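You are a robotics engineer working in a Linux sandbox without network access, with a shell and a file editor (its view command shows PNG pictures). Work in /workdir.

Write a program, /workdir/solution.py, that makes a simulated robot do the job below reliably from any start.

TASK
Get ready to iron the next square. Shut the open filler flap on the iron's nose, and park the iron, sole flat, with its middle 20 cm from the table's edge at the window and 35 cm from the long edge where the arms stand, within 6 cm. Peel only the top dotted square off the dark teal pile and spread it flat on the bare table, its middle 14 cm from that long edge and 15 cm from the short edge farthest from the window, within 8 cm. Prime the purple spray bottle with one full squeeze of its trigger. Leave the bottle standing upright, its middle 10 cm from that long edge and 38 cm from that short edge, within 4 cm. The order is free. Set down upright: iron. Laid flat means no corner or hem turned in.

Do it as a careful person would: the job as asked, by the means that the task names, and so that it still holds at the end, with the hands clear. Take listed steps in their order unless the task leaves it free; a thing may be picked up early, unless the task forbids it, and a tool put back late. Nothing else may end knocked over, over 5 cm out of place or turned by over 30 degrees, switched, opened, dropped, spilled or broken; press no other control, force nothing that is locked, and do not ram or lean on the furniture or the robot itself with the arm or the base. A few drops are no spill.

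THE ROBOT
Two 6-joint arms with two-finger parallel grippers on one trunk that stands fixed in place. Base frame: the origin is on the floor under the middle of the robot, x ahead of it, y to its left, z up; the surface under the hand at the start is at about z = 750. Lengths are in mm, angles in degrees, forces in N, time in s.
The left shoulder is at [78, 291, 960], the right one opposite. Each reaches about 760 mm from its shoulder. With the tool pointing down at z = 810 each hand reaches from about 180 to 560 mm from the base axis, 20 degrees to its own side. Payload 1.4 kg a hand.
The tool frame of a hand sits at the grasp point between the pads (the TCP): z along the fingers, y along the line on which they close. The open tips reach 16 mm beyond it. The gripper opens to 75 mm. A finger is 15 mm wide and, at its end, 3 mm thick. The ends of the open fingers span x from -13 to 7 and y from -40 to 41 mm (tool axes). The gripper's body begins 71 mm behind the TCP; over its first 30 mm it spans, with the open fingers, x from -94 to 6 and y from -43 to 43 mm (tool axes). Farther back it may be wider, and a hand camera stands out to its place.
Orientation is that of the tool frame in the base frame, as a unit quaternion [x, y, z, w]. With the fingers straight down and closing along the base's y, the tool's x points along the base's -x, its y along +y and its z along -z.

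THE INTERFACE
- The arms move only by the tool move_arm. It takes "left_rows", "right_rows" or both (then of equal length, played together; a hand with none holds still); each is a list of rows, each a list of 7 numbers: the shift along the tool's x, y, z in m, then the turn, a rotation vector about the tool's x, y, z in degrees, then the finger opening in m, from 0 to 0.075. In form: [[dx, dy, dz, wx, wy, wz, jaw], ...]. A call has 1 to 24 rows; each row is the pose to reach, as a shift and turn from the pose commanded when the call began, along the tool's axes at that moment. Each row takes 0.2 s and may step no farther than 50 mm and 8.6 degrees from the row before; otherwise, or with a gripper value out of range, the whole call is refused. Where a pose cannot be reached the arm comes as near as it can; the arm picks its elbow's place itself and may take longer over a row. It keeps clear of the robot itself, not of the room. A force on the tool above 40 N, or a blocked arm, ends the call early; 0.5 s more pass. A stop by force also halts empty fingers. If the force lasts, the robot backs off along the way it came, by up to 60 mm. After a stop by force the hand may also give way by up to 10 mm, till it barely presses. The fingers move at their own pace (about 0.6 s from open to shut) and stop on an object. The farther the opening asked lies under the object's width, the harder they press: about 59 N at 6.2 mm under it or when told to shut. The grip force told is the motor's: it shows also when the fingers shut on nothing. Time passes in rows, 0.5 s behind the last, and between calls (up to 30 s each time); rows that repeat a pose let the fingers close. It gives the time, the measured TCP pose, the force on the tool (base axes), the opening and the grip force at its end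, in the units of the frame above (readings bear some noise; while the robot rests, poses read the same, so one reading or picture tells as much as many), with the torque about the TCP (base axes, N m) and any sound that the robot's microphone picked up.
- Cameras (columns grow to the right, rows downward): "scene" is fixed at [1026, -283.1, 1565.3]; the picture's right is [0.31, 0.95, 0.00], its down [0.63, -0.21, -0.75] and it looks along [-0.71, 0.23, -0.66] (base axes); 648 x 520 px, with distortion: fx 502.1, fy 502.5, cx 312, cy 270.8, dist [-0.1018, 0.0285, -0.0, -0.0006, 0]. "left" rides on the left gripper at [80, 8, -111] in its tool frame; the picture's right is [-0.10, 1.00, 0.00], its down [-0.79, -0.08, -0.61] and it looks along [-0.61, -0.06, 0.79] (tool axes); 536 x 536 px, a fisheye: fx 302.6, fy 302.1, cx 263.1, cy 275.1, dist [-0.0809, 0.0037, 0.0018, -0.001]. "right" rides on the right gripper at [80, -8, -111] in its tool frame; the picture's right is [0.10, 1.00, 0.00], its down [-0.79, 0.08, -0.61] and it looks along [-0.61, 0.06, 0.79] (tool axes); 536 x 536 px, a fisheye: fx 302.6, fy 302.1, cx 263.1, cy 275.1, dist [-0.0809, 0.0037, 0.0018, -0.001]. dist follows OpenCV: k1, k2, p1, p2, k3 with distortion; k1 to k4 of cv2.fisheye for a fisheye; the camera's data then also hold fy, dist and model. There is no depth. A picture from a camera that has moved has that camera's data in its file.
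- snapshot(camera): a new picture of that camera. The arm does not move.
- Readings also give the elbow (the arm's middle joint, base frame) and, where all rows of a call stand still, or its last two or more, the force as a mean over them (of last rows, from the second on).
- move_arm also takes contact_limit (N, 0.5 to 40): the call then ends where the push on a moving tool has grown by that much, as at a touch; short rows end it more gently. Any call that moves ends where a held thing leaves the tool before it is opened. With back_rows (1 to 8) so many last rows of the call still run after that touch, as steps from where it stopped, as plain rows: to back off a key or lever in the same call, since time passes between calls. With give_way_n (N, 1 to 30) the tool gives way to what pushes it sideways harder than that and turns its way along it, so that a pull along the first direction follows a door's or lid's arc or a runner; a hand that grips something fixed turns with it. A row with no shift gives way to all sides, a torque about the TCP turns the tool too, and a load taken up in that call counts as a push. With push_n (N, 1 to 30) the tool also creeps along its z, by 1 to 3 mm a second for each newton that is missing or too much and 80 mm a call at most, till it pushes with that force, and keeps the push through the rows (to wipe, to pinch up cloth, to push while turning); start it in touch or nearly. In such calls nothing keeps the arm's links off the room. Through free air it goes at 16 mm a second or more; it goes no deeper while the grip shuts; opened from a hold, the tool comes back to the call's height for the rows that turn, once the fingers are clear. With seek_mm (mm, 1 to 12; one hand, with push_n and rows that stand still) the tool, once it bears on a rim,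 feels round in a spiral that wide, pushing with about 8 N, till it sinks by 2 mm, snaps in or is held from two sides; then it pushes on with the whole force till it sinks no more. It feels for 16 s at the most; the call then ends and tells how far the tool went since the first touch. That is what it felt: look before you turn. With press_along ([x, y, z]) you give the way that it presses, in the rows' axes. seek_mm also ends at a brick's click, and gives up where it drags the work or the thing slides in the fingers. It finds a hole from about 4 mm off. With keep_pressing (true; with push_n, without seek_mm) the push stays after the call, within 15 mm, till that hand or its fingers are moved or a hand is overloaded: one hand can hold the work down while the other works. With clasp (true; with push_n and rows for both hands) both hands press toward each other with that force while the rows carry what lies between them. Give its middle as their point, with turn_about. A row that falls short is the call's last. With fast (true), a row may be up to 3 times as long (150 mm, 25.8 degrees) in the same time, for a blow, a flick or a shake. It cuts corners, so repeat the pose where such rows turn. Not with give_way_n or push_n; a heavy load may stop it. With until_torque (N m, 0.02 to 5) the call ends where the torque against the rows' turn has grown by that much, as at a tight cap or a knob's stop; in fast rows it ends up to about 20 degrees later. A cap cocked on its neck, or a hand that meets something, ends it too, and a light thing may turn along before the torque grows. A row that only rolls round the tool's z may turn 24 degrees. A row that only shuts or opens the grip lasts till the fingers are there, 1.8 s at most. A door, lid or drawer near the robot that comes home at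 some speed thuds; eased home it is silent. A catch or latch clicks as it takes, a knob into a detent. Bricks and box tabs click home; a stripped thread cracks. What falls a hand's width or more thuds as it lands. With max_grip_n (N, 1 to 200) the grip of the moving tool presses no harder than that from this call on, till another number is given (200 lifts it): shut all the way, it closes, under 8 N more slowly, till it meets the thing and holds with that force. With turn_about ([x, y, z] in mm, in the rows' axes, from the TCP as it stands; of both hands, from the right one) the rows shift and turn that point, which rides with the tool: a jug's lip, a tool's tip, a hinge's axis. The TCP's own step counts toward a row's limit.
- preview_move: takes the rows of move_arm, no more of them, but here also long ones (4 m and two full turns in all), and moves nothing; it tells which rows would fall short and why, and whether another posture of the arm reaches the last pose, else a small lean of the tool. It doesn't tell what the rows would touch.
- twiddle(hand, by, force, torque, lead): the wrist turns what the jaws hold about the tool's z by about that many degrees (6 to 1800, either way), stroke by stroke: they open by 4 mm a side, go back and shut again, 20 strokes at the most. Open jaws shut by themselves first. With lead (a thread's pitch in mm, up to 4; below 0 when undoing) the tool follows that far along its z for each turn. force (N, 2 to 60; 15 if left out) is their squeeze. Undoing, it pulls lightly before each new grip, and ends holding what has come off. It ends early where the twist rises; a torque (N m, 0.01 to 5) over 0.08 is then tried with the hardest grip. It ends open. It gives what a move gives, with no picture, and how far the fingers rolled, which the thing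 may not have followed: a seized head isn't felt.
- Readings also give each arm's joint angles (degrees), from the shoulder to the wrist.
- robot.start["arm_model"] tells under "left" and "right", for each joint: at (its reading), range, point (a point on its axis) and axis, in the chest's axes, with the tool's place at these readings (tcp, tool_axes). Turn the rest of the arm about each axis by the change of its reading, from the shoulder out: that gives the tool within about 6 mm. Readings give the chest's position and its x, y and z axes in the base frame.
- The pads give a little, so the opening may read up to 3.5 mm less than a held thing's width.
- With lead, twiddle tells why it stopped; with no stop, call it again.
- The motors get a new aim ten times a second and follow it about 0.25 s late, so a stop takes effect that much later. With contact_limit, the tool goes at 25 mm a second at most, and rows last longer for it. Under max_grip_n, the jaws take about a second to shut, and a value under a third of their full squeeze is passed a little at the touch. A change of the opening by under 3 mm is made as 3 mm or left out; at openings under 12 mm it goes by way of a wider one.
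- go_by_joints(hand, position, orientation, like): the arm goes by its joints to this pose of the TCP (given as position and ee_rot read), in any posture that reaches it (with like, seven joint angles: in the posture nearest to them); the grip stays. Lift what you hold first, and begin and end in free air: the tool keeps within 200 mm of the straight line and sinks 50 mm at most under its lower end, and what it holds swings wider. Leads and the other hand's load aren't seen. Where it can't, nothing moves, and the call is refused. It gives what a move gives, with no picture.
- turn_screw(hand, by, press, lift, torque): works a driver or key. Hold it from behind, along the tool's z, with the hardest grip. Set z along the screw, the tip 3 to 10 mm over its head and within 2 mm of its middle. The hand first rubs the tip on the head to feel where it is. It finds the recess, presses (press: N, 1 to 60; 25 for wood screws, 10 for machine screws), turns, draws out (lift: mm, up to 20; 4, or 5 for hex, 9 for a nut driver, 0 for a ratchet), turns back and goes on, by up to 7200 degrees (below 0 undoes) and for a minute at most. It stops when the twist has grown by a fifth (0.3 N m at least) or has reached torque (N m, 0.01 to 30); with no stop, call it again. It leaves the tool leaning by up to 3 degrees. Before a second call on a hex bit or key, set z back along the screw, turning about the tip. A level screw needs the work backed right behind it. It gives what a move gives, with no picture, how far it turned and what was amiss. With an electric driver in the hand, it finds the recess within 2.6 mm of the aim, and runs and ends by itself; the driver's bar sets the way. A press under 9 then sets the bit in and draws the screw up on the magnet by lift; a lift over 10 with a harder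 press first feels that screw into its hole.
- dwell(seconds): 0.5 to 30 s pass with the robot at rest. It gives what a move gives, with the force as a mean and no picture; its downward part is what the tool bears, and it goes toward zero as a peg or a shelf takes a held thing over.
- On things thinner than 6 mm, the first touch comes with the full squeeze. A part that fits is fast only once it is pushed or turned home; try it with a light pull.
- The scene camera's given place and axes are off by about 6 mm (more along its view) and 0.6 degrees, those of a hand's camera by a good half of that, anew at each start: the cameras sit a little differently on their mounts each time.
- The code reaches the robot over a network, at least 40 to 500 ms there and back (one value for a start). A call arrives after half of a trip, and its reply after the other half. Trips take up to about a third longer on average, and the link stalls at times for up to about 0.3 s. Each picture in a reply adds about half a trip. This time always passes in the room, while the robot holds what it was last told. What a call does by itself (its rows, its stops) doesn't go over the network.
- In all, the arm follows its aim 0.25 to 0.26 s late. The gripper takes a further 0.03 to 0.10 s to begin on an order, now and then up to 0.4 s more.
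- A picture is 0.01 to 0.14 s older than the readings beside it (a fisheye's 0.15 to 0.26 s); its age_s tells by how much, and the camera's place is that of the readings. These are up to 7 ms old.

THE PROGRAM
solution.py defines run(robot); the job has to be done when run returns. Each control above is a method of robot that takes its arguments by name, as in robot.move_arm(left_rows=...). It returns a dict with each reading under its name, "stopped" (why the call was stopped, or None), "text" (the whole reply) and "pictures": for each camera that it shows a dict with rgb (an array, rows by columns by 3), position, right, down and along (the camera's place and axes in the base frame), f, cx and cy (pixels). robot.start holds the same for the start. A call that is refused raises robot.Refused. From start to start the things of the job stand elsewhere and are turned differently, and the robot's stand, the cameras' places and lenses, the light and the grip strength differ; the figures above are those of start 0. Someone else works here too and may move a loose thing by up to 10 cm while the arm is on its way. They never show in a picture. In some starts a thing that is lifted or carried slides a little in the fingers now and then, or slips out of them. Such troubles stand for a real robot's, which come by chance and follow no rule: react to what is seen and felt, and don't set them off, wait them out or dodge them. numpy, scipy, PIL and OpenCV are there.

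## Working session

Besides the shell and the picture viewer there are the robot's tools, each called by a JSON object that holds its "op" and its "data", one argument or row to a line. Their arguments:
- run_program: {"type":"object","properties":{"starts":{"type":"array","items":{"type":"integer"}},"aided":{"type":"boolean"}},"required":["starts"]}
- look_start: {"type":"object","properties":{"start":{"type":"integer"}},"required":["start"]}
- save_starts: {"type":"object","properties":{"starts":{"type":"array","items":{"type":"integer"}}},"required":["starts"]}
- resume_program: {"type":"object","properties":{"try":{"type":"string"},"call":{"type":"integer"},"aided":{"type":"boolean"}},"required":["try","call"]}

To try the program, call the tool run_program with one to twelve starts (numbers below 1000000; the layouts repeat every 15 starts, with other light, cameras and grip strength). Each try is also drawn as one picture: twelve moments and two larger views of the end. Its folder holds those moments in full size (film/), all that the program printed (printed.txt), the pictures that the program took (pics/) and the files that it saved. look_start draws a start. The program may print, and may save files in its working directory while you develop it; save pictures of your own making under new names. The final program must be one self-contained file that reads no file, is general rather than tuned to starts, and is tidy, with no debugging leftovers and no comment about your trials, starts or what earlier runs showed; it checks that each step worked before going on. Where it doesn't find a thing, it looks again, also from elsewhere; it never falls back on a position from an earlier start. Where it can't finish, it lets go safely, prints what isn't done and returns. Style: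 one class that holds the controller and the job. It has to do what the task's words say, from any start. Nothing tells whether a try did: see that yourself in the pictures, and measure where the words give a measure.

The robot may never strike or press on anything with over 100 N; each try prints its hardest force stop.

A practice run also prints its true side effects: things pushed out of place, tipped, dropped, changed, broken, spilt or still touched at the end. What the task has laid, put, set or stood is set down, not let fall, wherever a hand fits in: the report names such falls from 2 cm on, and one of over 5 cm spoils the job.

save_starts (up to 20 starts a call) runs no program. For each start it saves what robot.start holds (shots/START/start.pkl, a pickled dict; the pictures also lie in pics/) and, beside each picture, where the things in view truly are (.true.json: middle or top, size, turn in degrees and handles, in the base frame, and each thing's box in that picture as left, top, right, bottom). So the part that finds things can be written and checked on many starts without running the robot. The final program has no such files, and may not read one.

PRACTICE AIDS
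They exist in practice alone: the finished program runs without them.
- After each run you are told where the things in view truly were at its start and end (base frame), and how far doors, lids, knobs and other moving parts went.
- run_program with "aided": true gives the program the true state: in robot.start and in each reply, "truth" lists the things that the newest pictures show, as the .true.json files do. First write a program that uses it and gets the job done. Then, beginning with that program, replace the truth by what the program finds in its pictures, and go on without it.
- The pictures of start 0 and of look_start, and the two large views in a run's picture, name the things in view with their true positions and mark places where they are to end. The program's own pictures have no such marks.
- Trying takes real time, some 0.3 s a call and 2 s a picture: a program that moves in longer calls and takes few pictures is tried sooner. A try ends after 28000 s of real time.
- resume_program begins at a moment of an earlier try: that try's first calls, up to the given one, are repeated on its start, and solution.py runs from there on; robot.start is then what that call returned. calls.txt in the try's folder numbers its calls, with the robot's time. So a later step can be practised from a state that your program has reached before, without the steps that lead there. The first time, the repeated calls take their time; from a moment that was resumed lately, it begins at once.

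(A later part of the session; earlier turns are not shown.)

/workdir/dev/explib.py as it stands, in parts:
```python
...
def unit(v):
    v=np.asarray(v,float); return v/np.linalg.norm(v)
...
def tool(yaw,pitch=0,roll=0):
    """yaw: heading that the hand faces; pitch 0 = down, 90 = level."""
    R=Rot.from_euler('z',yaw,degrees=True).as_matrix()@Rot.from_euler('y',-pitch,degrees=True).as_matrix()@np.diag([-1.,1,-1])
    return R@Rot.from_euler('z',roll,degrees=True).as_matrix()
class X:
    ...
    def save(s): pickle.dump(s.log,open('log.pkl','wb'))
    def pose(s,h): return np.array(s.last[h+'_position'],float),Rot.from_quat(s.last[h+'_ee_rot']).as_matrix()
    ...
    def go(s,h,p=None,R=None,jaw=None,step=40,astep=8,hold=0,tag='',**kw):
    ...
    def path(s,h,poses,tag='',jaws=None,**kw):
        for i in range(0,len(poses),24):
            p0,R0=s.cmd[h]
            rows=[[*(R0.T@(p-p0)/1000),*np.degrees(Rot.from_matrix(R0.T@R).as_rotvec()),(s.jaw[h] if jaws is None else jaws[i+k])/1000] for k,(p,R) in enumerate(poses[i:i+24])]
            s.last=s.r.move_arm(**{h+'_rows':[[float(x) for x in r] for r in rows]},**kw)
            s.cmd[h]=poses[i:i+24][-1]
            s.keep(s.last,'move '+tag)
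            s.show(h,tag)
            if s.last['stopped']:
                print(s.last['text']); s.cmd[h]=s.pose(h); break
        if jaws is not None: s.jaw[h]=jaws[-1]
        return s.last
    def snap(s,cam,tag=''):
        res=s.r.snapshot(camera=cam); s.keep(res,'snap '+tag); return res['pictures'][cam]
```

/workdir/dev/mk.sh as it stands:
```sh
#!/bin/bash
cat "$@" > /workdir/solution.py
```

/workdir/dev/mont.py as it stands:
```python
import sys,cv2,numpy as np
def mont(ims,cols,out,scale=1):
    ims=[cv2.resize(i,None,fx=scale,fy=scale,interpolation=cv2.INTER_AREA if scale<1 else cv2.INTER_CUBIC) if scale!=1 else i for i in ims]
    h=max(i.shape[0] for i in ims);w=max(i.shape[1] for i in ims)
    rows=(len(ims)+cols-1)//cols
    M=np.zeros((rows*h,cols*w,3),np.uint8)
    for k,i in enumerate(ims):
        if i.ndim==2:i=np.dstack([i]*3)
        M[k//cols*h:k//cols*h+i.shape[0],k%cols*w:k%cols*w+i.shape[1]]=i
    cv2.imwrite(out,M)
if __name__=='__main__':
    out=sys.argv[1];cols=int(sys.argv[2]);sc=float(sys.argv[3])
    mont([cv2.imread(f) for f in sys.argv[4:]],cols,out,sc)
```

{"op": "run_program", "data": {
  "starts": [0],
  "aided": true
}}

```text
start 0: the program ran to its end; ended at 31 s after 25 calls; force stops 0; side effects: none; picture: runs/002_start0/film.png
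truly, at the start (base frame, mm): iron filler flap middle [400.0, -196.0, 874.0], turned to 78.2 degrees (shut 0.0, open 100.0); iron middle [334.0, -213.0, 813.0], turned -166.0 degrees; white table top [687.0, -75.0, 750.0], turned -90.0 degrees; top dotted square middle [516.0, 157.0, 755.0], its own corners [[378.0, 244.0, 754.0], [410.0, 43.0, 755.0], [650.0, 68.0, 755.0], [629.0, 275.0, 753.0]], 100% lying open; table front corner top [290.0, 400.0, 750.0], turned -90.0 degrees; small spray bottle trigger middle [333.0, 38.0, 930.0], turned to -0.0 degrees (shut 0.0, open 20.0); small spray bottle middle [327.0, 68.0, 862.0], turned 102.0 degrees; iron steam button middle [339.0, -220.0, 868.0], slid to -0.0 (shut 0.0, open 5.0); iron spray button middle [334.0, -204.0, 868.0], slid to -0.0 (shut 0.0, open 5.0); iron heat dial middle [292.0, -224.0, 815.0], turned to 0.0 degrees (shut 0.0, open 270.0); iron steam knob middle [362.0, -206.0, 867.0], turned to 0.0 degrees (shut 0.0, open 90.0); pale napkin middle [329.0, -264.0, 754.0], its own corners [[208.0, -172.0, 754.0], [220.0, -377.0, 755.0], [451.0, -357.0, 754.0], [436.0, -149.0, 754.0]], 100% lying open; dotted square middle [515.0, 163.0, 753.0], its own corners [[394.0, 265.0, 752.0], [413.0, 37.0, 754.0], [650.0, 62.0, 753.0], [603.0, 286.0, 752.0]], 100% lying open; dotted square middle [517.0, 155.0, 754.0], its own corners [[380.0, 243.0, 753.0], [410.0, 39.0, 754.0], [651.0, 63.0, 754.0], [628.0, 274.0, 752.0]], 100% lying open; dotted square middle [515.0, 162.0, 752.0], its own corners [[394.0, 266.0, 751.0], [417.0, 31.0, 752.0], [653.0, 62.0, 752.0], [598.0, 289.0, 751.0]], 100% lying open; dotted square middle [516.0, 152.0, 752.0], its own corners [[380.0, 243.0, 751.0], [408.0, 29.0, 752.0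], [648.0, 60.0, 751.0], [627.0, 274.0, 751.0]], 100% lying open
truly, at the end (base frame, mm): iron filler flap middle [400.0, -196.0, 874.0], turned to 78.2 degrees (shut 0.0, open 100.0); iron middle [334.0, -213.0, 813.0], turned -166.0 degrees; white table top [687.0, -75.0, 750.0], turned -90.0 degrees; top dotted square middle [516.0, 157.0, 755.0], its own corners [[378.0, 244.0, 754.0], [410.0, 43.0, 755.0], [650.0, 68.0, 755.0], [629.0, 275.0, 753.0]], 100% lying open; small spray bottle trigger middle [333.0, 38.0, 930.0], turned to -0.0 degrees (shut 0.0, open 20.0); small spray bottle middle [327.0, 68.0, 862.0], turned 102.0 degrees; dotted square middle [515.0, 166.0, 751.0], its own corners [[393.0, 270.0, 750.0], [416.0, 35.0, 751.0], [652.0, 67.0, 751.0], [601.0, 292.0, 750.0]], 100% lying open; dotted square middle [515.0, 163.0, 753.0], its own corners [[394.0, 265.0, 752.0], [413.0, 37.0, 754.0], [650.0, 62.0, 753.0], [603.0, 286.0, 752.0]], 100% lying open; dotted square middle [515.0, 162.0, 752.0], its own corners [[394.0, 266.0, 751.0], [417.0, 31.0, 752.0], [653.0, 62.0, 752.0], [598.0, 289.0, 751.0]], 100% lying open; dotted square middle [517.0, 155.0, 754.0], its own corners [[380.0, 243.0, 753.0], [410.0, 39.0, 754.0], [651.0, 63.0, 754.0], [628.0, 274.0, 752.0]], 100% lying open; dotted square middle [517.0, 153.0, 753.0], its own corners [[379.0, 245.0, 751.0], [410.0, 33.0, 753.0], [652.0, 59.0, 753.0], [628.0, 275.0, 751.0]], 100% lying open; dotted square middle [516.0, 152.0, 752.0], its own corners [[380.0, 243.0, 751.0], [408.0, 29.0, 752.0], [648.0, 60.0, 751.0], [627.0, 274.0, 751.0]], 100% lying open; dotted square middle [516.0, 153.0, 750.0], its own corners [[381.0, 246.0, 750.0], [407.0, 31.0, 750.0], [651.0, 58.0, 750.0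], [626.0, 276.0, 750.0]], 100% lying open; iron steam button middle [339.0, -220.0, 868.0], slid to -0.0 (shut 0.0, open 5.0); iron spray button middle [334.0, -204.0, 868.0], slid to -0.0 (shut 0.0, open 5.0); iron steam knob middle [362.0, -206.0, 867.0], turned to 0.0 degrees (shut 0.0, open 90.0)
truly, parts that move: iron filler flap turns from 0 (shut) to 100 (open) degrees: 78.2 at the start, 78.2 to 78.2 on the way, 78.2 at the end; small spray bottle trigger turns from 0 (shut) to 20 (open) degrees: -0 at the start, -0 to -0 on the way, -0 at the end; iron steam button slides from 0 (shut) to 5 (open) mm: -0 at the start, -0 to -0 on the way, -0 at the end; iron spray button slides from 0 (shut) to 5 (open) mm: -0 at the start, -0 to -0 on the way, -0 at the end; iron heat dial turns from 0 (shut) to 270 (open) degrees: 0 at the start, 0 to 0 on the way, 0 at the end; iron steam knob turns from 0 (shut) to 90 (open) degrees: 0 at the start, 0 to 0 on the way, 0 at the end
-0.0, 960.0]
chest axes: [[1.0, 0.0, 0.0], [0.0, 1.0, 0.0], [0.0, 0.0, 1.0]]
dict_keys(['stopped', 'text', 'time', 'left_position', 'left_ee_rot', 'left_force', 'left_mean force', 'left_moment', 'left_grip_width', 'left_grasp_force', 'left_joint angles', 'left_elbow', 'right_position', 'right_ee_rot', 'right_force', 'right_mean force', 'right_moment', 'right_grip_width', 'right_grasp_force', 'right_joint angles', 'right_elbow', "right joints allow a turn about the tool's z of", 'chest position', 'chest axes', 'truth', 'pictures']) dict_keys([])
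 t 4.3 right p [ 314.5 -215.7  933.9] err [ 0.5 -2.7  3.9] rerr [ 0.3 -0.3 -0.2] F [1.1, -0.1, 1.5] w 74.9 0.1 q [17.0, 9.2, 0.0, 105.2, 65.2, 89.9, 7.2] None
 t 5.9 right p [ 353.  -204.3  944.1] err [-21.   -6.3  -5.9] rerr [ 1.1 -9.1 -0.2] F [-7.8, -1.5, -1.6] w 74.9 0.0 q [16.5, 33.0, 0.0, 74.8, 87.9, 88.6, 6.5] None
 t 9.5 right p [ 333.8 -289.   937.6] err [-20.2  -6.  -12.4] rerr [ 1.1 -8.8  0.2] F [2.6, 1.4, 1.2] w 74.9 0.0 q [11.9, -5.5, 0.0, 120.0, 56.7, 90.8, -78.3] None
 t 11.5 right p [ 346.3 -327.3  849.7] err [ -7.7  -4.3 -10.3] rerr [ 1.  -9.  -0.1] F [-0.3, 0.7, 1.4] w 74.9 0.1 q [-10.1, 4.6, 0.0, 130.4, 39.8, 67.7, -100.4] None
 t 13.7 right p [ 324.7 -330.8  981.7] err [-29.3  -7.8 -18.3] rerr [ 1.7 -8.4 -0.2] F [-0.2, -1.3, -3.0] w 74.9 0.1 q [2.0, -9.2, 0.0, 112.9, 68.0, 88.6, -87.8] None
 t 16.0 left p [ 345.5  207.1 1000.7] err [-1.5 -0.9  0.7] rerr [-0.2 -0.2  0.3] F [-2.7, 0.9, -1.6] w 74.9 0.0 q [21.3, 15.1, 0.0, 82.7, 82.1, 90.0, -23.3] None
 t 18.8 left p [347.1 169.  957.5] err [ 0.1  1.  -2.5] rerr [0.5 0.5 0.4] F [3.2, -1.8, 1.6] w 74.9 0.1 q [22.1, 6.6, 0.0, 101.6, 64.5, 71.9, -66.3] None
 t 21.3 left p [ 344.8  200.5 1033.5] err [ -2.2  -7.5 -16.5] rerr [-3.5 -1.6 -8.2] F [-5.5, 3.2, -4.3] w 74.9 0.1 q [22.0, 13.8, 0.0, 76.2, 87.4, 87.1, -31.2] None
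 t 23.6 left p [ 266.7   70.1 1040. ] err [-20.3   2.1 -10. ] rerr [-3.8 -1.6 -7.8] F [-1.3, 2.1, -2.0] w 74.9 0.2 q [42.3, 14.4, 0.0, 74.4, 87.7, 88.1, 34.7] None
 t 26.0 left p [ 347.5  221.  1032.9] err [  0.5  -7.  -17.1] rerr [-2.8 -1.7 -7.3] F [-5.3, 1.2, -4.0] w 74.9 0.0 q [13.2, 14.8, 0.0, 75.4, 87.7, 87.6, 5.9] None
 t 28.5 left p [506.6 201.  839.7] err [  6.6 -39.  -10.3] rerr [-2.6 -1.7 -7.5] F [-7.0, 0.5, -0.2] w 74.9 0.0 q [11.2, 56.9, 0.0, 52.0, 68.9, 87.6, 3.8] None
 t 30.3 left p [511.5 199.2 784. ] err [ 11.5 -40.8  -6. ] rerr [-2.8 -2.2 -7.6] F [-0.3, 0.5, 1.8] w 74.9 0.1 q [11.4, 61.0, 0.0, 57.1, 59.3, 87.6, 3.9] None
```

```bash
cd /workdir; ls runs/002_start0 runs/002_start0/pics | head -70; head -c 2500 runs/002_start0/printed.txt; cat runs/002_start0/calls.txt | cut -c1-200 | head -8; python3 -c "
import pickle
L=pickle.load(open('runs/002_start0/log.pkl','rb'))
print(L[5][1]['text'])
print(L[6][1]['text'])
"
```

```text
runs/002_start0:
calls.txt
film
film.png
log.pkl
pics
printed.txt
solution.py

runs/002_start0/pics:
000_left.json
000_left.png
000_right.json
000_right.png
000_scene.json
000_scene.png
002_right.json
002_right.png
004_right.json
004_right.png
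007_right.json
007_right.png
009_right.json
009_right.png
012_right.json
012_right.png
015_left.json
015_left.png
018_left.json
018_left.png
019_scene.json
019_scene.png
022_left.json
022_left.png
026_left.json
026_left.png
028_left.json
028_left.png
029_scene.json
029_scene.png
<class 'list'> ['Refused', '__class__', '__delattr__', '__dict__', '__dir__', '__doc__', '__eq__', '__firstlineno__', '__format__', '__ge__', '__getattr__', '__getattribute__', '__getstate__', '__gt__', '__hash__', '__init__', '__init_subclass__', '__le__', '__lt__', '__module__', '__ne__', '__new__', '__reduce__', '__reduce_ex__', '__repr__', '__setattr__', '__sizeof__', '__static_attributes__', '__str__', '__subclasshook__', '__weakref__', '_answer', '_n', 'start']
 t 2.5 right p [ 313.  -215.2 1000.6] err [-1.  -2.2  0.6] rerr [ 0.1  0.  -0. ] F [-3.6, -1.7, -2.0] w 74.9 0.1 q [17.2, 8.5, 0.0, 90.8, 80.7, 89.9, 7.3] None
time: 2.5
left_position: [292.1, 159.6, 1005.1]
left_ee_rot: [0.001, 1.0, -0.004, -0.001]
left_force: [-1.1, -0.1, -0.3]
left_mean force: [-0.08, 0.01, -0.26]
left_moment: [-0.01, 0.01, -0.02]
left_grip_width: 74.9
left_grasp_force: 0.0
left_joint angles: [26.7, 8.3, 0.0, 89.9, 81.7, 89.6, 26.7]
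left_elbow: [111.9, 274.2, 1221.1]
right_position: [313.0, -215.2, 1000.6]
right_ee_rot: [-0.087, 0.996, 0.001, 0.0]
right_force: [-3.6, -1.7, -2.0]
right_mean force: [-4.25, -1.04, -3.21]
right_moment: [-0.01, 0.0, 0.04]
right_grip_width: 74.9
right_grasp_force: 0.1
right_joint angles: [17.2, 8.5, 0.0, 90.8, 80.7, 89.9, 7.3]
right_elbow: [115.9, -283.0, 1221.1]
right joints allow a turn about the tool's z of: [110.0, -130.0]
chest position: [-0.0, -0.0, 960.0]
chest axes: [[1.0, 0.0, 0.0], [0.0, 1.0, 0.0], [0.0, 0.0, 1.0]]
dict_keys(['stopped', 'text', 'time', 'left_position', 'left_ee_rot', 'left_force', 'left_mean force', 'left_moment', 'left_grip_width', 'left_grasp_force', 'left_joint angles', 'left_elbow', 'right_position', 'right_ee_rot', 'right_force', 'right_mean force', 'right_moment', 'right_grip_width', 'right_grasp_force', 'right_joint angles', 'right_elbow', "right joints allow a turn about the tool's z of", 'chest position', 'chest axes', 'truth', 'pictures']) dict_keys([])
 t 4.3 right p [ 314.5 -215.7  933.9] err [ 0.5 -2.7  3.9] rerr [ 0.3 -0.3 -0.2] F [1.1, -0.1, 1.5] w 74.9 0.1 q [17.0, 9.2, 0.0, 105.2, 65.2, 89.9, 7.2] None
 t 5.9 right p [ 353.  -204.3  944.1] err [-21.   -6.3  -5.9] rerr [ 1.1 -9.1 -0.2] F [-7.8, -1.5, -1.6] w 74.9 0.0 q [16.5, 33.0, 0.0, 74.8, 87.9, 88.6, 6.5] None
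 t 9.5 right p [ 333.8 -289.   937.6] err [-20.2  -6.  -12.4] rerr [ 1.1 -8.8  0.2] F [2.6, 1.4, 1.2] w 74.9 0.0 q [11.9, -5.5, 0.0, 120.0, 56.7, 90.8, -78.3] None
 t 11.5 right p [ 346.3 -327.3  849.7] err [ -7.7  -4.3 -10.3] rerr [ 1.  -9.  -1 2.5 s move_arm
2 2.6 s snapshot
3 4.3 s move_arm
4 4.5 s snapshot
5 5.9 s move_arm
6 6.1 s snapshot
7 9.5 s move_arm
8 9.7 s snapshot
time: 5.9
left_position: [292.1, 159.6, 1005.1]
left_ee_rot: [0.001, 1.0, -0.004, -0.001]
left_force: [-0.4, 1.3, -0.1]
left_moment: [-0.03, -0.02, -0.02]
left_grip_width: 74.9
left_grasp_force: 0.0
left_joint angles: [26.7, 8.3, 0.0, 89.9, 81.7, 89.6, 26.7]
left_elbow: [111.9, 274.2, 1221.1]
right_position: [353.0, -204.3, 944.1]
right_ee_rot: [-0.084, 0.987, -0.016, -0.137]
right_force: [-7.8, -1.5, -1.6]
right_moment: [-0.05, -0.06, -0.03]
right_grip_width: 74.9
right_grasp_force: 0.0
right_joint angles: [16.5, 33.0, 0.0, 74.8, 87.9, 88.6, 6.5]
right_elbow: [217.0, -253.0, 1181.1]
right hand out of reach, approached as far as the arm can: row 3 (row 3: joint 4 at its end (1 is at the shoulder); short by 8.0 mm and 3.0 degrees)
right joints allow a turn about the tool's z of: [110.0, -130.0]
chest position: [-0.0, -0.0, 960.0]
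chest axes: [[1.0, 0.0, 0.0], [0.0, 1.0, 0.0], [0.0, 0.0, 1.0]]
taken
```

```bash
cd /workdir; R=runs/002_start0/pics; python3 dev/mont.py out/m1.png 3 1.2 $R/002_right.png $R/004_right.png $R/007_right.png $R/009_right.png $R/012_right.png $R/015_left.png;  python3 dev/mont.py out/m2.png 3 1.0 $R/018_left.png $R/019_scene.png $R/022_left.png $R/026_left.png $R/028_left.png $R/029_scene.png
```

```text
(no output)
```

View /workdir/out/m1.png

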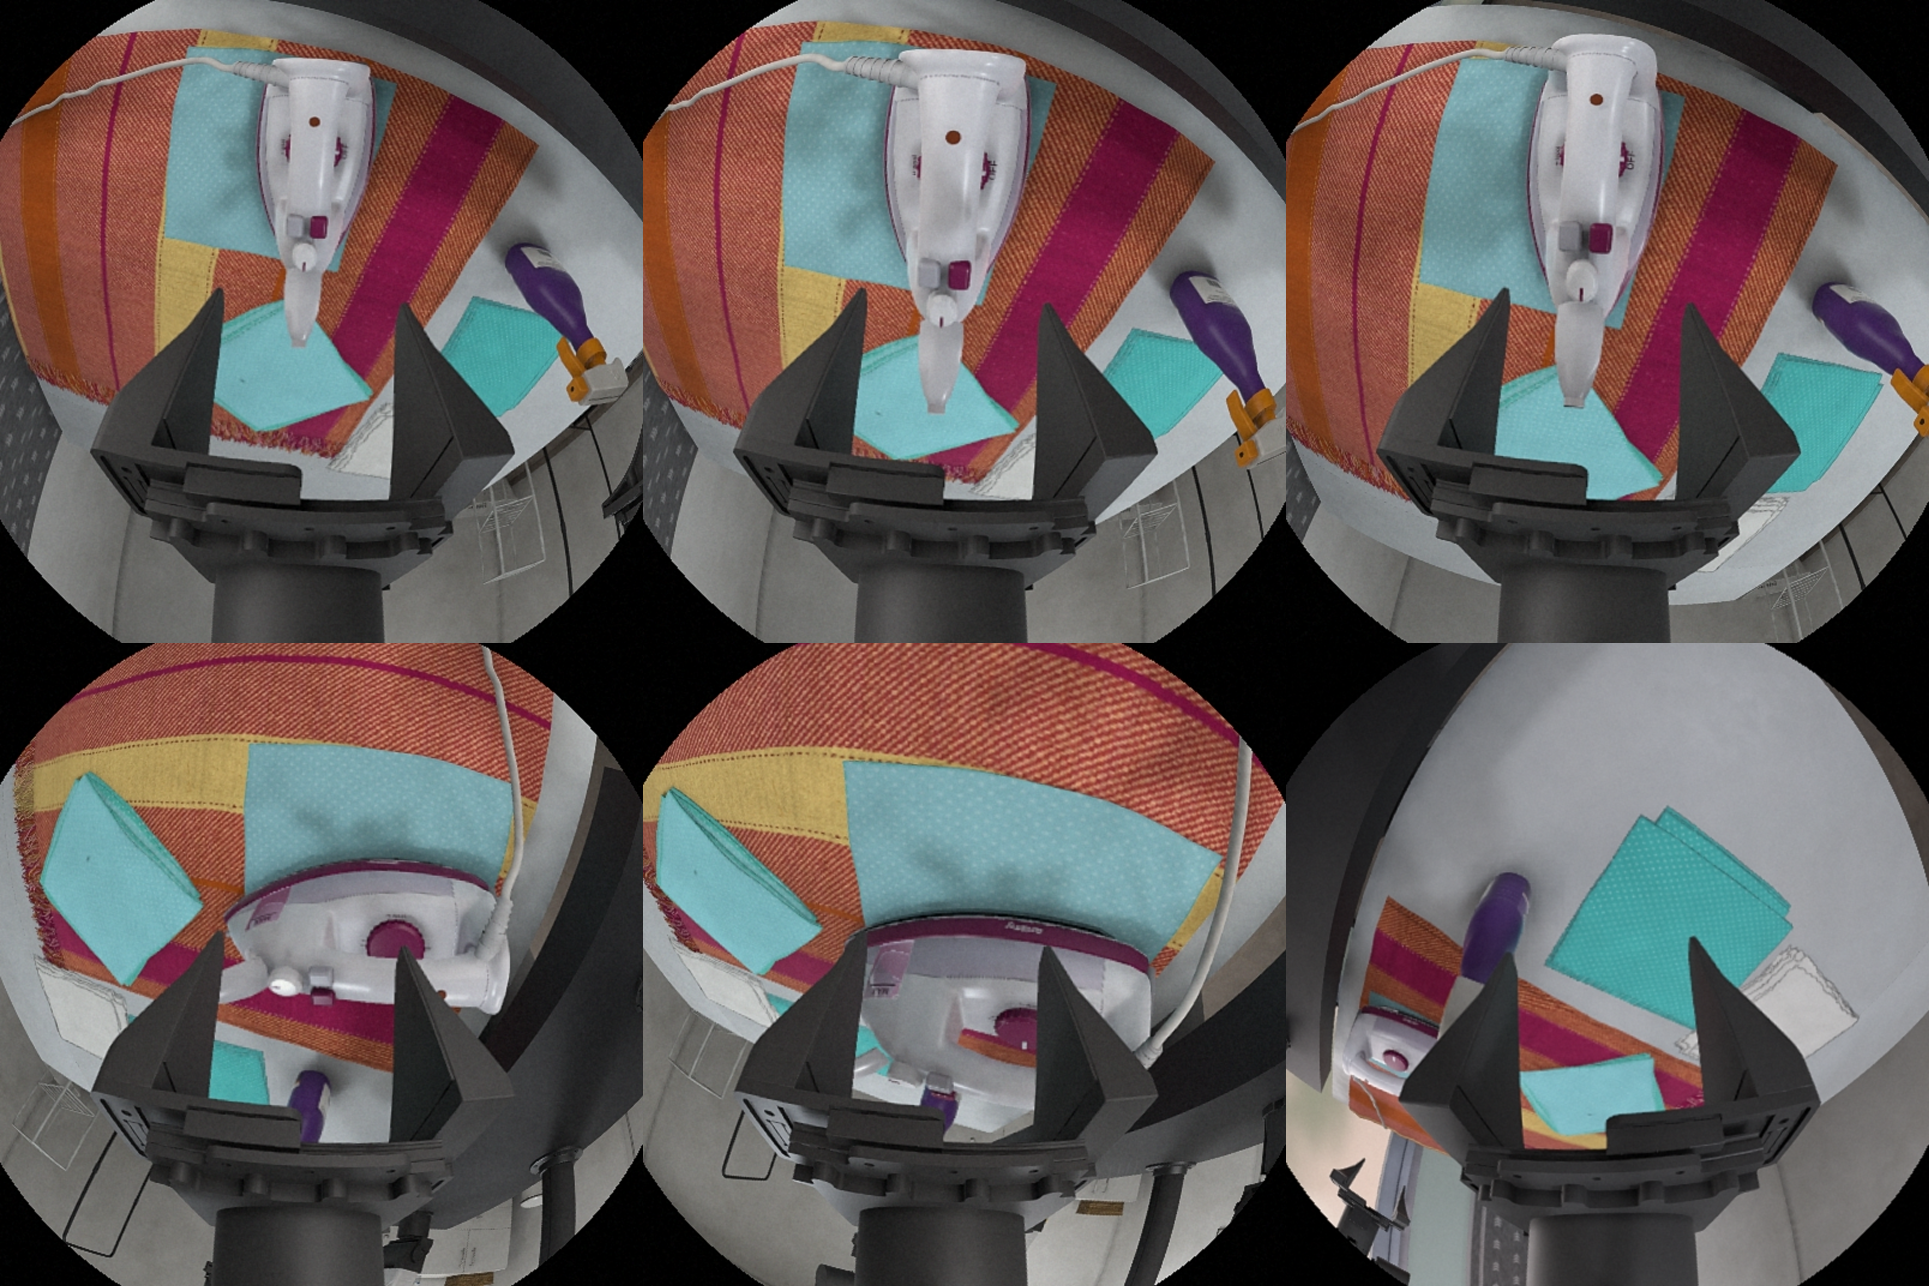

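View /workdir/out/m2.png

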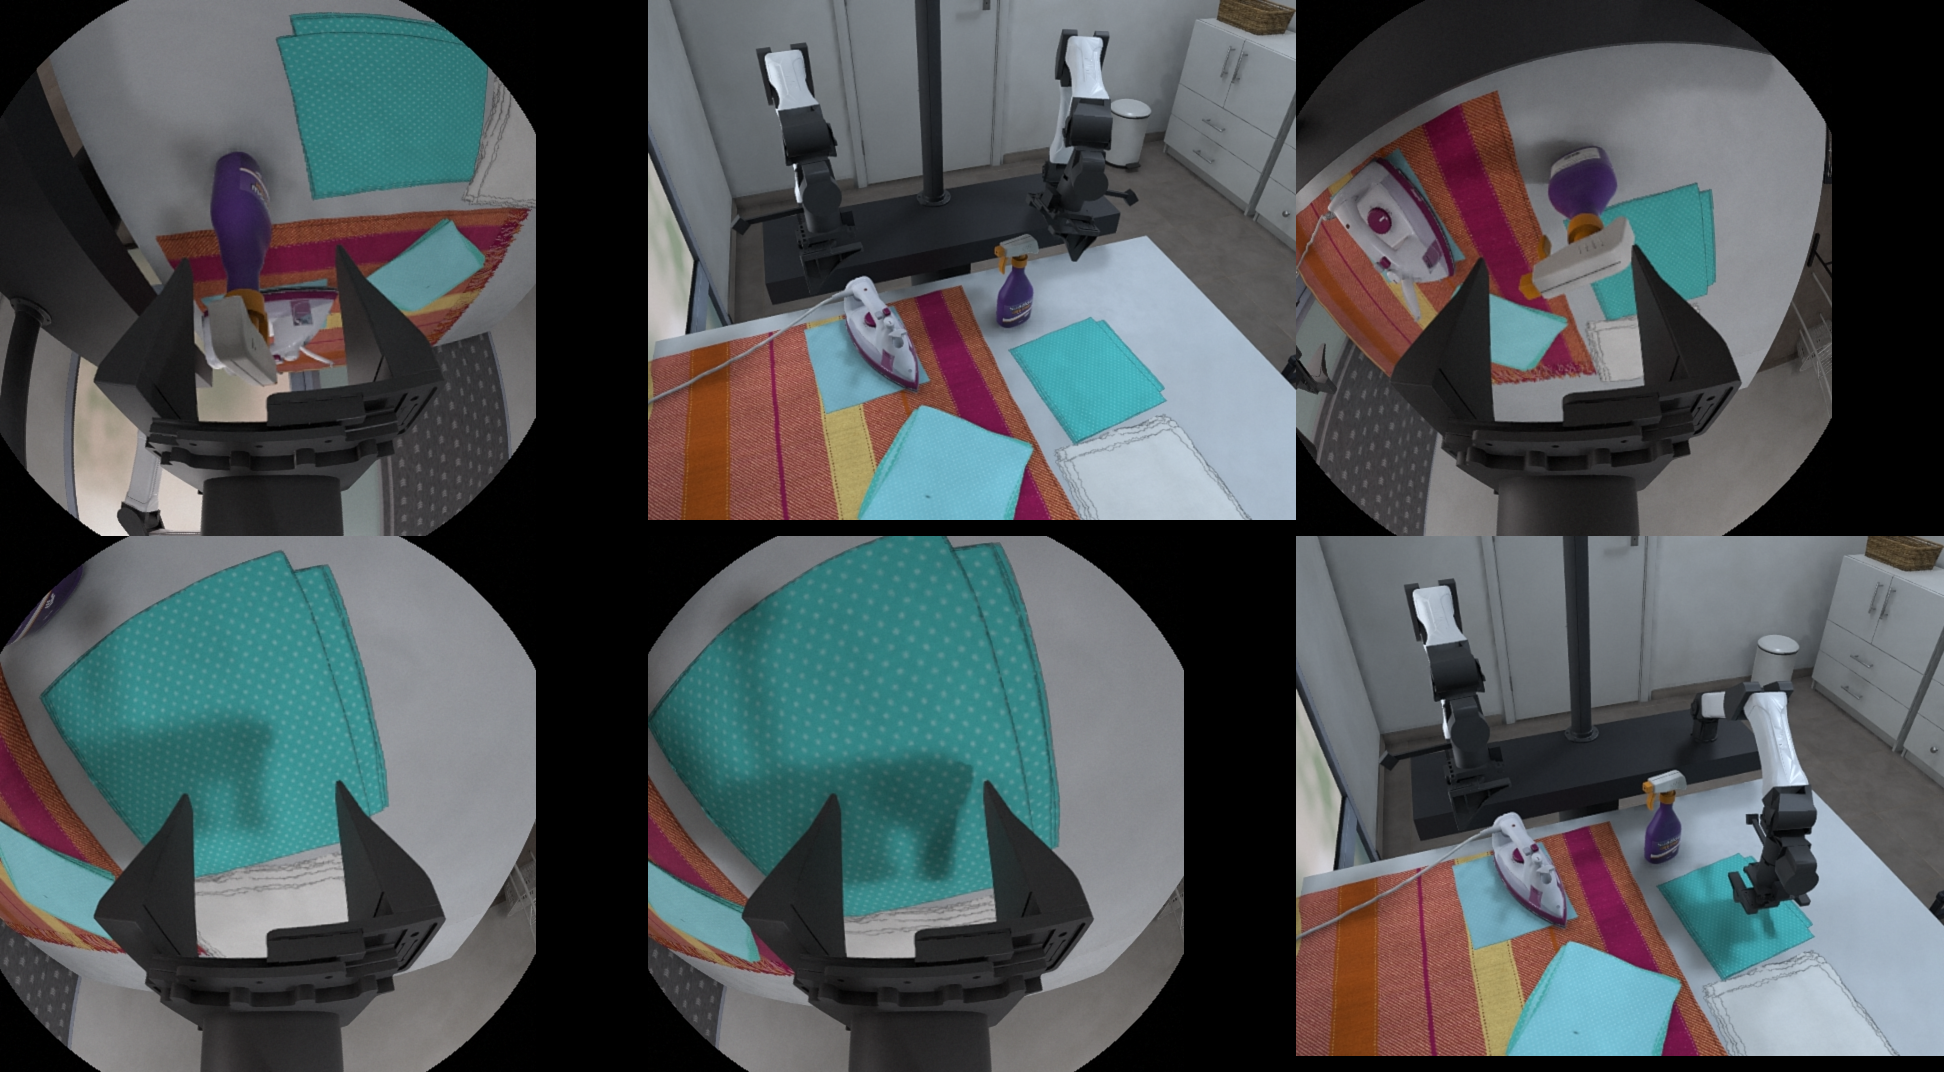

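```bash
cd /workdir; cat >> dev/explib.py <<'E'
class Kin:
    IDX=[0,1,3,4,5,6]
    def __init__(s,start,h):
        m=start['arm_model'][h]; A=np.array(start['chest axes']).T; c=np.array(start['chest position'])
        s.q0=np.array(m['at'])[s.IDX]; s.lim=np.array(m['range'])[s.IDX]
        s.pt=np.array(m['point'])[s.IDX]@A.T+c; s.ax=np.array([unit(a) for a in np.array(m['axis'])[s.IDX]@A.T])
        s.p0=A@np.array(m['tcp'])+c; s.R0=Rot.from_matrix(A@np.array(m['tool_axes']).T).as_matrix()
    def fk(s,q,full=False):
        R=np.eye(3);t=np.zeros(3);ax=[];pt=[]
        for a,p,d in zip(s.ax,s.pt,np.radians(q-s.q0)):
            ax.append(R@a);pt.append(R@p+t)
            Q=cv2.Rodrigues(a*d)[0]; t=t+R@(p-Q@p); R=R@Q
        return (R@s.p0+t,R@s.R0,np.array(ax),np.array(pt)) if full else (R@s.p0+t,R@s.R0)
    def ik(s,p,R,q=None,margin=1):
        q=np.array(s.q0 if q is None else q,float)
        for i in range(60):
            P,Q,ax,pt=s.fk(q,True)
            e=np.r_[p-P,200*cv2.Rodrigues(R@Q.T)[0].ravel()]
            if np.abs(e).max()<0.05: break
            J=np.r_[np.cross(ax,P-pt).T,200*ax.T]
            d=np.degrees(np.linalg.solve(J.T@J+25*np.eye(6),J.T@e))
            q=np.clip(q+d*min(1,20/np.abs(d).max()),s.lim[:,0]+margin,s.lim[:,1]-margin)
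        return q,np.linalg.norm(e)
E
sed -i "s/if s.last\['stopped'\]:/if s.last['stopped'] or 'out of reach' in s.last['text']:/; s/print(s.last\['text'\]); s.cmd\[h\]=s.pose(h); break/print('   !!',[l for l in s.last['text'].split('\\\\n') if not l.startswith(('left_','right_','chest','time'))]); s.cmd[h]=s.pose(h); break/" dev/explib.py
cat > dev/reach.py <<'E'
import sys; sys.path.insert(0,'dev')
from explib import *
d=pickle.load(open('shots/0/start.pkl','rb'))
K=Kin(d,'left')
for pitch in (0,20,45,70,90):
  print('pitch',pitch)
  for z in (770,800,850,900,950,1000,1050,1100,1150):
    ok=[r for r in range(100,900,10) if K.ik(np.array([60+r,300,z]),tool(0,pitch))[1]<1]
    print(z,(ok[0],ok[-1]) if ok else None,end='; ')
  print()
print(K.fk(K.q0,True)[3])
E
python3 dev/reach.py
cat > dev/e2.py <<'E'
def sq(x):
    t=x.truth['top dotted square']; print('TOP',t['centre'],t['own_corners'],t['top_z'],t['lies_open'])
    for t in x.log[-1][1]['truth']:
        if t['name']=='dotted square': print('   low',t['centre'],t['top_z'],t['lies_open'])
def run(robot):
    x=X(robot); T=x.truth
    c=np.array(T['top dotted square']['own_corners'][0])
    g=c+[25,-25,0]
    R=tool(0)
    x.go('left',[g[0],g[1],950],R,jaw=30); x.snap('left')
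    x.go('left',[g[0],g[1],800],R,hold=3); x.snap('left')
    x.go('left',[g[0],g[1],755],R,step=5,contact_limit=4); x.snap('left')
    r=x.go('left',hold=6,push_n=3); print(r['text']);x.snap('left'); sq(x)
    x.cmd['left']=x.pose('left')
    r=x.go('left',jaw=0,hold=6,push_n=3); print(r['text']); x.snap('left'); sq(x)
    p,_=x.pose('left'); x.cmd['left']=x.pose('left')
    x.go('left',p+[0,0,30],R,step=10,hold=2); x.snap('left'); sq(x)
    x.go('left',p+[0,0,80],R,step=10,hold=2); x.snap('left'); sq(x)
    x.snap('scene')
    x.save()
E
dev/mk.sh dev/explib.py dev/e2.py
```

```text
pitch 0
770 (100, 490); 800 (100, 480); 850 (100, 470); 900 (100, 450); 950 (100, 410); 1000 (100, 340); 1050 None; 1100 None; 1150 None; 
pitch 20
770 (140, 570); 800 (100, 570); 850 (100, 560); 900 (100, 540); 950 (100, 520); 1000 (100, 490); 1050 (110, 440); 1100 (200, 350); 1150 None; 
pitch 45
770 (250, 670); 800 (240, 670); 850 (140, 660); 900 (120, 650); 950 (100, 630); 1000 (100, 610); 1050 (100, 580); 1100 (100, 540); 1150 (110, 490); 
pitch 70
770 (410, 740); 800 (370, 740); 850 (320, 740); 900 (300, 740); 950 (200, 730); 1000 (170, 720); 1050 (120, 700); 1100 (100, 670); 1150 (100, 640); 
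pitch 90
770 (580, 750); 800 (570, 760); 850 (530, 770); 900 (470, 770); 950 (350, 770); 1000 (290, 770); 1050 (220, 750); 1100 (190, 740); 1150 (130, 720); 
[[  60.1  300.   919.1]
 [  77.9  291.   960. ]
 [ 112.2  273.7 1221.2]
 [ 336.2  160.5 1245.4]
 [ 371.6  142.7 1171.4]
 [ 336.2  160.3 1136.1]]
```

{"op": "run_program", "data": {
  "starts": [0],
  "aided": true
}}

```text
start 0: the program ran to its end; ended at 17 s after 15 calls; force stops 0; side effects: poplin is still touched; picture: runs/003_start0/film.png
truly, at the start (base frame, mm): iron filler flap middle [400.0, -196.0, 874.0], turned to 78.2 degrees (shut 0.0, open 100.0); iron middle [334.0, -213.0, 813.0], turned -166.0 degrees; white table top [687.0, -75.0, 750.0], turned -90.0 degrees; top dotted square middle [516.0, 157.0, 755.0], its own corners [[378.0, 244.0, 754.0], [410.0, 43.0, 755.0], [650.0, 68.0, 755.0], [629.0, 275.0, 753.0]], 100% lying open; table front corner top [290.0, 400.0, 750.0], turned -90.0 degrees; small spray bottle trigger middle [333.0, 38.0, 930.0], turned to -0.0 degrees (shut 0.0, open 20.0); small spray bottle middle [327.0, 68.0, 862.0], turned 102.0 degrees; iron steam button middle [339.0, -220.0, 868.0], slid to -0.0 (shut 0.0, open 5.0); iron spray button middle [334.0, -204.0, 868.0], slid to -0.0 (shut 0.0, open 5.0); iron heat dial middle [292.0, -224.0, 815.0], turned to 0.0 degrees (shut 0.0, open 270.0); iron steam knob middle [362.0, -206.0, 867.0], turned to 0.0 degrees (shut 0.0, open 90.0); pale napkin middle [329.0, -264.0, 754.0], its own corners [[208.0, -172.0, 754.0], [220.0, -377.0, 755.0], [451.0, -357.0, 754.0], [436.0, -149.0, 754.0]], 100% lying open; dotted square middle [515.0, 163.0, 753.0], its own corners [[394.0,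 265.0, 752.0], [413.0, 37.0, 754.0], [650.0, 62.0, 753.0], [603.0, 286.0, 752.0]], 100% lying open; dotted square middle [517.0, 155.0, 754.0], its own corners [[380.0, 243.0, 753.0], [410.0, 39.0, 754.0], [651.0, 63.0, 754.0], [628.0, 274.0, 752.0]], 100% lying open; dotted square middle [515.0, 162.0, 752.0], its own corners [[394.0, 266.0, 751.0], [417.0, 31.0, 752.0], [653.0, 62.0, 752.0], [598.0, 289.0, 751.0]], 100% lying open; dotted square middle [516.0, 152.0, 752.0], its own corners [[380.0, 243.0, 751.0], [408.0, 29.0, 752.0], [648.0, 60.0, 751.0], [627.0, 274.0, 751.0]], 100% lying open
truly, at the end (base frame, mm): iron filler flap middle [400.0, -196.0, 874.0], turned to 78.2 degrees (shut 0.0, open 100.0); iron middle [334.0, -213.0, 813.0], turned -166.0 degrees; white table top [687.0, -75.0, 750.0], turned -90.0 degrees; top dotted square middle [497.0, 171.0, 770.0], its own corners [[382.0, 228.0, 825.0], [385.0, 81.0, 751.0], [626.0, 83.0, 756.0], [594.0, 289.0, 754.0]], 88% lying open; table front corner top [290.0, 400.0, 750.0], turned -90.0 degrees; small spray bottle trigger middle [333.0, 38.0, 930.0], turned to -0.0 degrees (shut 0.0, open 20.0); small spray bottle middle [327.0, 68.0, 862.0], turned 102.0 degrees; dotted square middle [514.0, 164.0, 754.0], its own corners [[395.0, 267.0, 752.0], [411.0, 40.0, 754.0], [648.0, 62.0, 752.0], [604.0, 287.0, 752.0]], 100% lying open; dotted square middle [515.0, 167.0, 751.0], its own corners [[394.0, 272.0, 750.0], [413.0, 38.0, 751.0], [650.0, 67.0, 751.0], [601.0, 292.0, 750.0]], 100% lying open; dotted square middle [514.0, 158.0, 754.0], its own corners [[383.0, 233.0, 766.0], [406.0, 43.0, 754.0], [647.0, 67.0, 754.0], [623.0, 278.0, 756.0]], 100% lying open; dotted square middle [515.0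, 163.0, 752.0], its own corners [[394.0, 268.0, 751.0], [415.0, 34.0, 752.0], [651.0, 61.0, 751.0], [598.0, 289.0, 751.0]], 100% lying open; dotted square middle [515.0, 153.0, 752.0], its own corners [[380.0, 245.0, 751.0], [406.0, 32.0, 752.0], [646.0, 60.0, 751.0], [627.0, 274.0, 751.0]], 100% lying open; dotted square middle [517.0, 154.0, 753.0], its own corners [[379.0, 247.0, 751.0], [408.0, 36.0, 753.0], [650.0, 59.0, 751.0], [628.0, 275.0, 751.0]], 100% lying open; dotted square middle [515.0, 154.0, 750.0], its own corners [[382.0, 247.0, 750.0], [404.0, 34.0, 750.0], [649.0, 58.0, 750.0], [626.0, 276.0, 750.0]], 100% lying open; iron steam button middle [339.0, -220.0, 868.0], slid to -0.0 (shut 0.0, open 5.0); iron spray button middle [334.0, -204.0, 868.0], slid to -0.0 (shut 0.0, open 5.0)
truly, parts that move: iron filler flap turns from 0 (shut) to 100 (open) degrees: 78.2 at the start, 78.2 to 78.2 on the way, 78.2 at the end; small spray bottle trigger turns from 0 (shut) to 20 (open) degrees: -0 at the start, -0 to -0 on the way, -0 at the end; iron steam button slides from 0 (shut) to 5 (open) mm: -0 at the start, -0 to -0 on the way, -0 at the end; iron spray button slides from 0 (shut) to 5 (open) mm: -0 at the start, -0 to -0 on the way, -0 at the end; iron heat dial turns from 0 (shut) to 270 (open) degrees: 0 at the start, 0 to 0 on the way, 0 at the end; iron steam knob turns from 0 (shut) to 90 (open) degrees: 0 at the start, 0 to 0 on the way, 0 at the end
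 p [406.9 214.7 768.9] err [ 0.7 -1.3 -0.3] rerr [-0.2 -0.1  0.2] F [-1.4, 0.1, 6.6] w 1.6 59.2 q [12.2, 40.9, 0.0, 99.2, 38.9, 89.8, 12.4] None
time: 12.3
left_position: [406.9, 214.7, 768.9]
left_ee_rot: [-0.002, 1.0, -0.003, 0.008]
left_force: [-1.4, 0.1, 6.6]
left_mean force: [-1.95, 0.43, 6.54]
left_moment: [0.02, -0.04, -0.01]
left_grip_width: 1.6
left_grasp_force: 59.2
left_joint angles: [12.2, 40.9, 0.0, 99.2, 38.9, 89.8, 12.4]
left_elbow: [248.9, 259.0, 1159.1]
right_position: [263.8, -464.6, 1003.9]
right_ee_rot: [0.002, 1.0, -0.005, 0.0]
right_force: [-0.6, 0.2, -0.1]
right_mean force: [-0.02, 0.07, -0.07]
right_moment: [0.01, 0.02, -0.03]
right_grip_width: 74.9
right_grasp_force: 0.1
right_joint angles: [-33.3, 5.4, 0.0, 93.5, 80.8, 90.5, -33.1]
right_elbow: [97.1, -324.9, 1223.2]
left joints allow a turn about the tool's z of: [130.0, -110.0]
chest position: [-0.1, -0.0, 960.0]
chest axes: [[1.0, 0.0, 0.0001], [0.0, 1.0, 0.0001], [-0.0001, -0.0001, 1.0]]
TOP [511.0, 161.0, 756.0] [[392.0, 218.0, 771.0], [402.0, 52.0, 754.0], [644.0, 72.0, 755.0], [619.0, 280.0, 754.0]] 771.0 0.98
   low [515.0, 167.0, 751.0] 751.0 1.0
   low [514.0, 164.0, 753.0] 756.0 1.0
   low [515.0, 163.0, 752.0] 754.0 1.0
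   low [514.0, 157.0, 754.0] 760.0 1.0
   low [515.0, 153.0, 752.0] 753.0 1.0
   low [517.0, 154.0, 753.0] 755.0 1.0
   low [515.0, 154.0, 750.0] 751.0 1.0
 t 14.3 left p [400.4 215.6 779.8] err [ -6.5   0.9 -19.1] rerr [0.2 1.8 0.1] F [0.1, -0.3, -2.6] w 1.6 59.1 q [12.3, 40.8, 0.0, 97.2, 43.9, 89.8, 12.4] None
TOP [505.0, 163.0, 757.0] [[385.0, 225.0, 779.0], [396.0, 56.0, 754.0], [637.0, 74.0, 756.0], [612.0, 282.0, 755.0]] 779.0 0.96
   low [515.0, 167.0, 751.0] 751.0 1.0
   low [514.0, 164.0, 754.0] 756.0 1.0
   low [514.0, 158.0, 754.0] 765.0 1.0
   low [515.0, 163.0, 752.0] 753.0 1.0
   low [515.0, 153.0, 752.0] 753.0 1.0
   low [517.0, 154.0, 753.0] 755.0 1.0
   low [515.0, 154.0, 750.0] 751.0 1.0
 t 16.8 left p [402.1 215.5 830.1] err [ -4.8   0.8 -18.8] rerr [0.2 1.6 0.1] F [0.2, 0.3, -2.0] w 1.6 59.1 q [12.3, 35.4, 0.0, 93.2, 52.9, 89.8, 12.4] None
TOP [497.0, 171.0, 770.0] [[382.0, 228.0, 824.0], [385.0, 81.0, 750.0], [626.0, 83.0, 756.0], [594.0, 289.0, 754.0]] 824.0 0.88
   low [514.0, 164.0, 754.0] 756.0 1.0
   low [515.0, 167.0, 751.0] 751.0 1.0
   low [514.0, 158.0, 754.0] 766.0 1.0
   low [515.0, 163.0, 752.0] 753.0 1.0
   low [515.0, 153.0, 752.0] 753.0 1.0
   low [517.0, 154.0, 753.0] 755.0 1.0
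   low [515.0, 154.0, 750.0] 751.0 1.0
```

```bash
cd /workdir; R=runs/003_start0; grep -E "^ t |!!|^TOP" $R/printed.txt | cut -c1-260; python3 dev/mont.py out/m1.png 4 0.9 $(ls $R/pics/0*_left.png | tail -n +3) $(ls $R/pics/*scene.png | tail -1)
```

```text
 t 1.4 left p [398.5 217.4 952.4] err [-4.5 -1.6  2.4] rerr [0.1 0.1 0.2] F [-6.6, 1.1, -2.3] w 30.4 0.0 q [12.2, 27.0, 0.0, 77.3, 75.8, 90.1, 12.4] None
 t 3.9 left p [406.5 215.2 805.6] err [ 3.5 -3.8  5.6] rerr [-0.1 -0.8  0.1] F [-0.2, -0.8, 1.0] w 30.4 0.0 q [12.3, 36.6, 0.0, 97.0, 45.6, 90.1, 12.4] None
 t 6.7 left p [405.5 216.3 770.7] err [ 2.5 -2.7 15.7] rerr [-0.  -0.5  0.1] F [-0.3, 1.0, 0.7] w 30.4 0.0 q [12.2, 40.7, 0.0, 99.1, 39.6, 90.1, 12.2] stopped in row 9 (left hand): the force on the tool changed by as much as was asked; the commanded pose now l
   !! ["left joints allow a turn about the tool's z of: [130.0, -110.0]", "stopped in row 9 (left hand): the force on the tool changed by as much as was asked; the commanded pose now lies on the row's line, as far along as the tool got"]
 t 9.1 left p [406.2 216.  769.2] err [ 0.7 -0.3 -1.5] rerr [-0.1 -0.3 -0.1] F [-1.3, 0.6, 5.7] w 30.4 0.1 q [12.2, 40.9, 0.0, 99.2, 39.1, 90.1, 12.2] None
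TOP [516.0, 157.0, 755.0] [[379.0, 243.0, 756.0], [410.0, 43.0, 755.0], [650.0, 68.0, 755.0], [629.0, 275.0, 753.0]] 759.0 1.0
 t 12.3 left p [406.9 214.7 768.9] err [ 0.7 -1.3 -0.3] rerr [-0.2 -0.1  0.2] F [-1.4, 0.1, 6.6] w 1.6 59.2 q [12.2, 40.9, 0.0, 99.2, 38.9, 89.8, 12.4] None
TOP [511.0, 161.0, 756.0] [[392.0, 218.0, 771.0], [402.0, 52.0, 754.0], [644.0, 72.0, 755.0], [619.0, 280.0, 754.0]] 771.0 0.98
 t 14.3 left p [400.4 215.6 779.8] err [ -6.5   0.9 -19.1] rerr [0.2 1.8 0.1] F [0.1, -0.3, -2.6] w 1.6 59.1 q [12.3, 40.8, 0.0, 97.2, 43.9, 89.8, 12.4] None
TOP [505.0, 163.0, 757.0] [[385.0, 225.0, 779.0], [396.0, 56.0, 754.0], [637.0, 74.0, 756.0], [612.0, 282.0, 755.0]] 779.0 0.96
 t 16.8 left p [402.1 215.5 830.1] err [ -4.8   0.8 -18.8] rerr [0.2 1.6 0.1] F [0.2, 0.3, -2.0] w 1.6 59.1 q [12.3, 35.4, 0.0, 93.2, 52.9, 89.8, 12.4] None
TOP [497.0, 171.0, 770.0] [[382.0, 228.0, 824.0], [385.0, 81.0, 750.0], [626.0, 83.0, 756.0], [594.0, 289.0, 754.0]] 824.0 0.88
```

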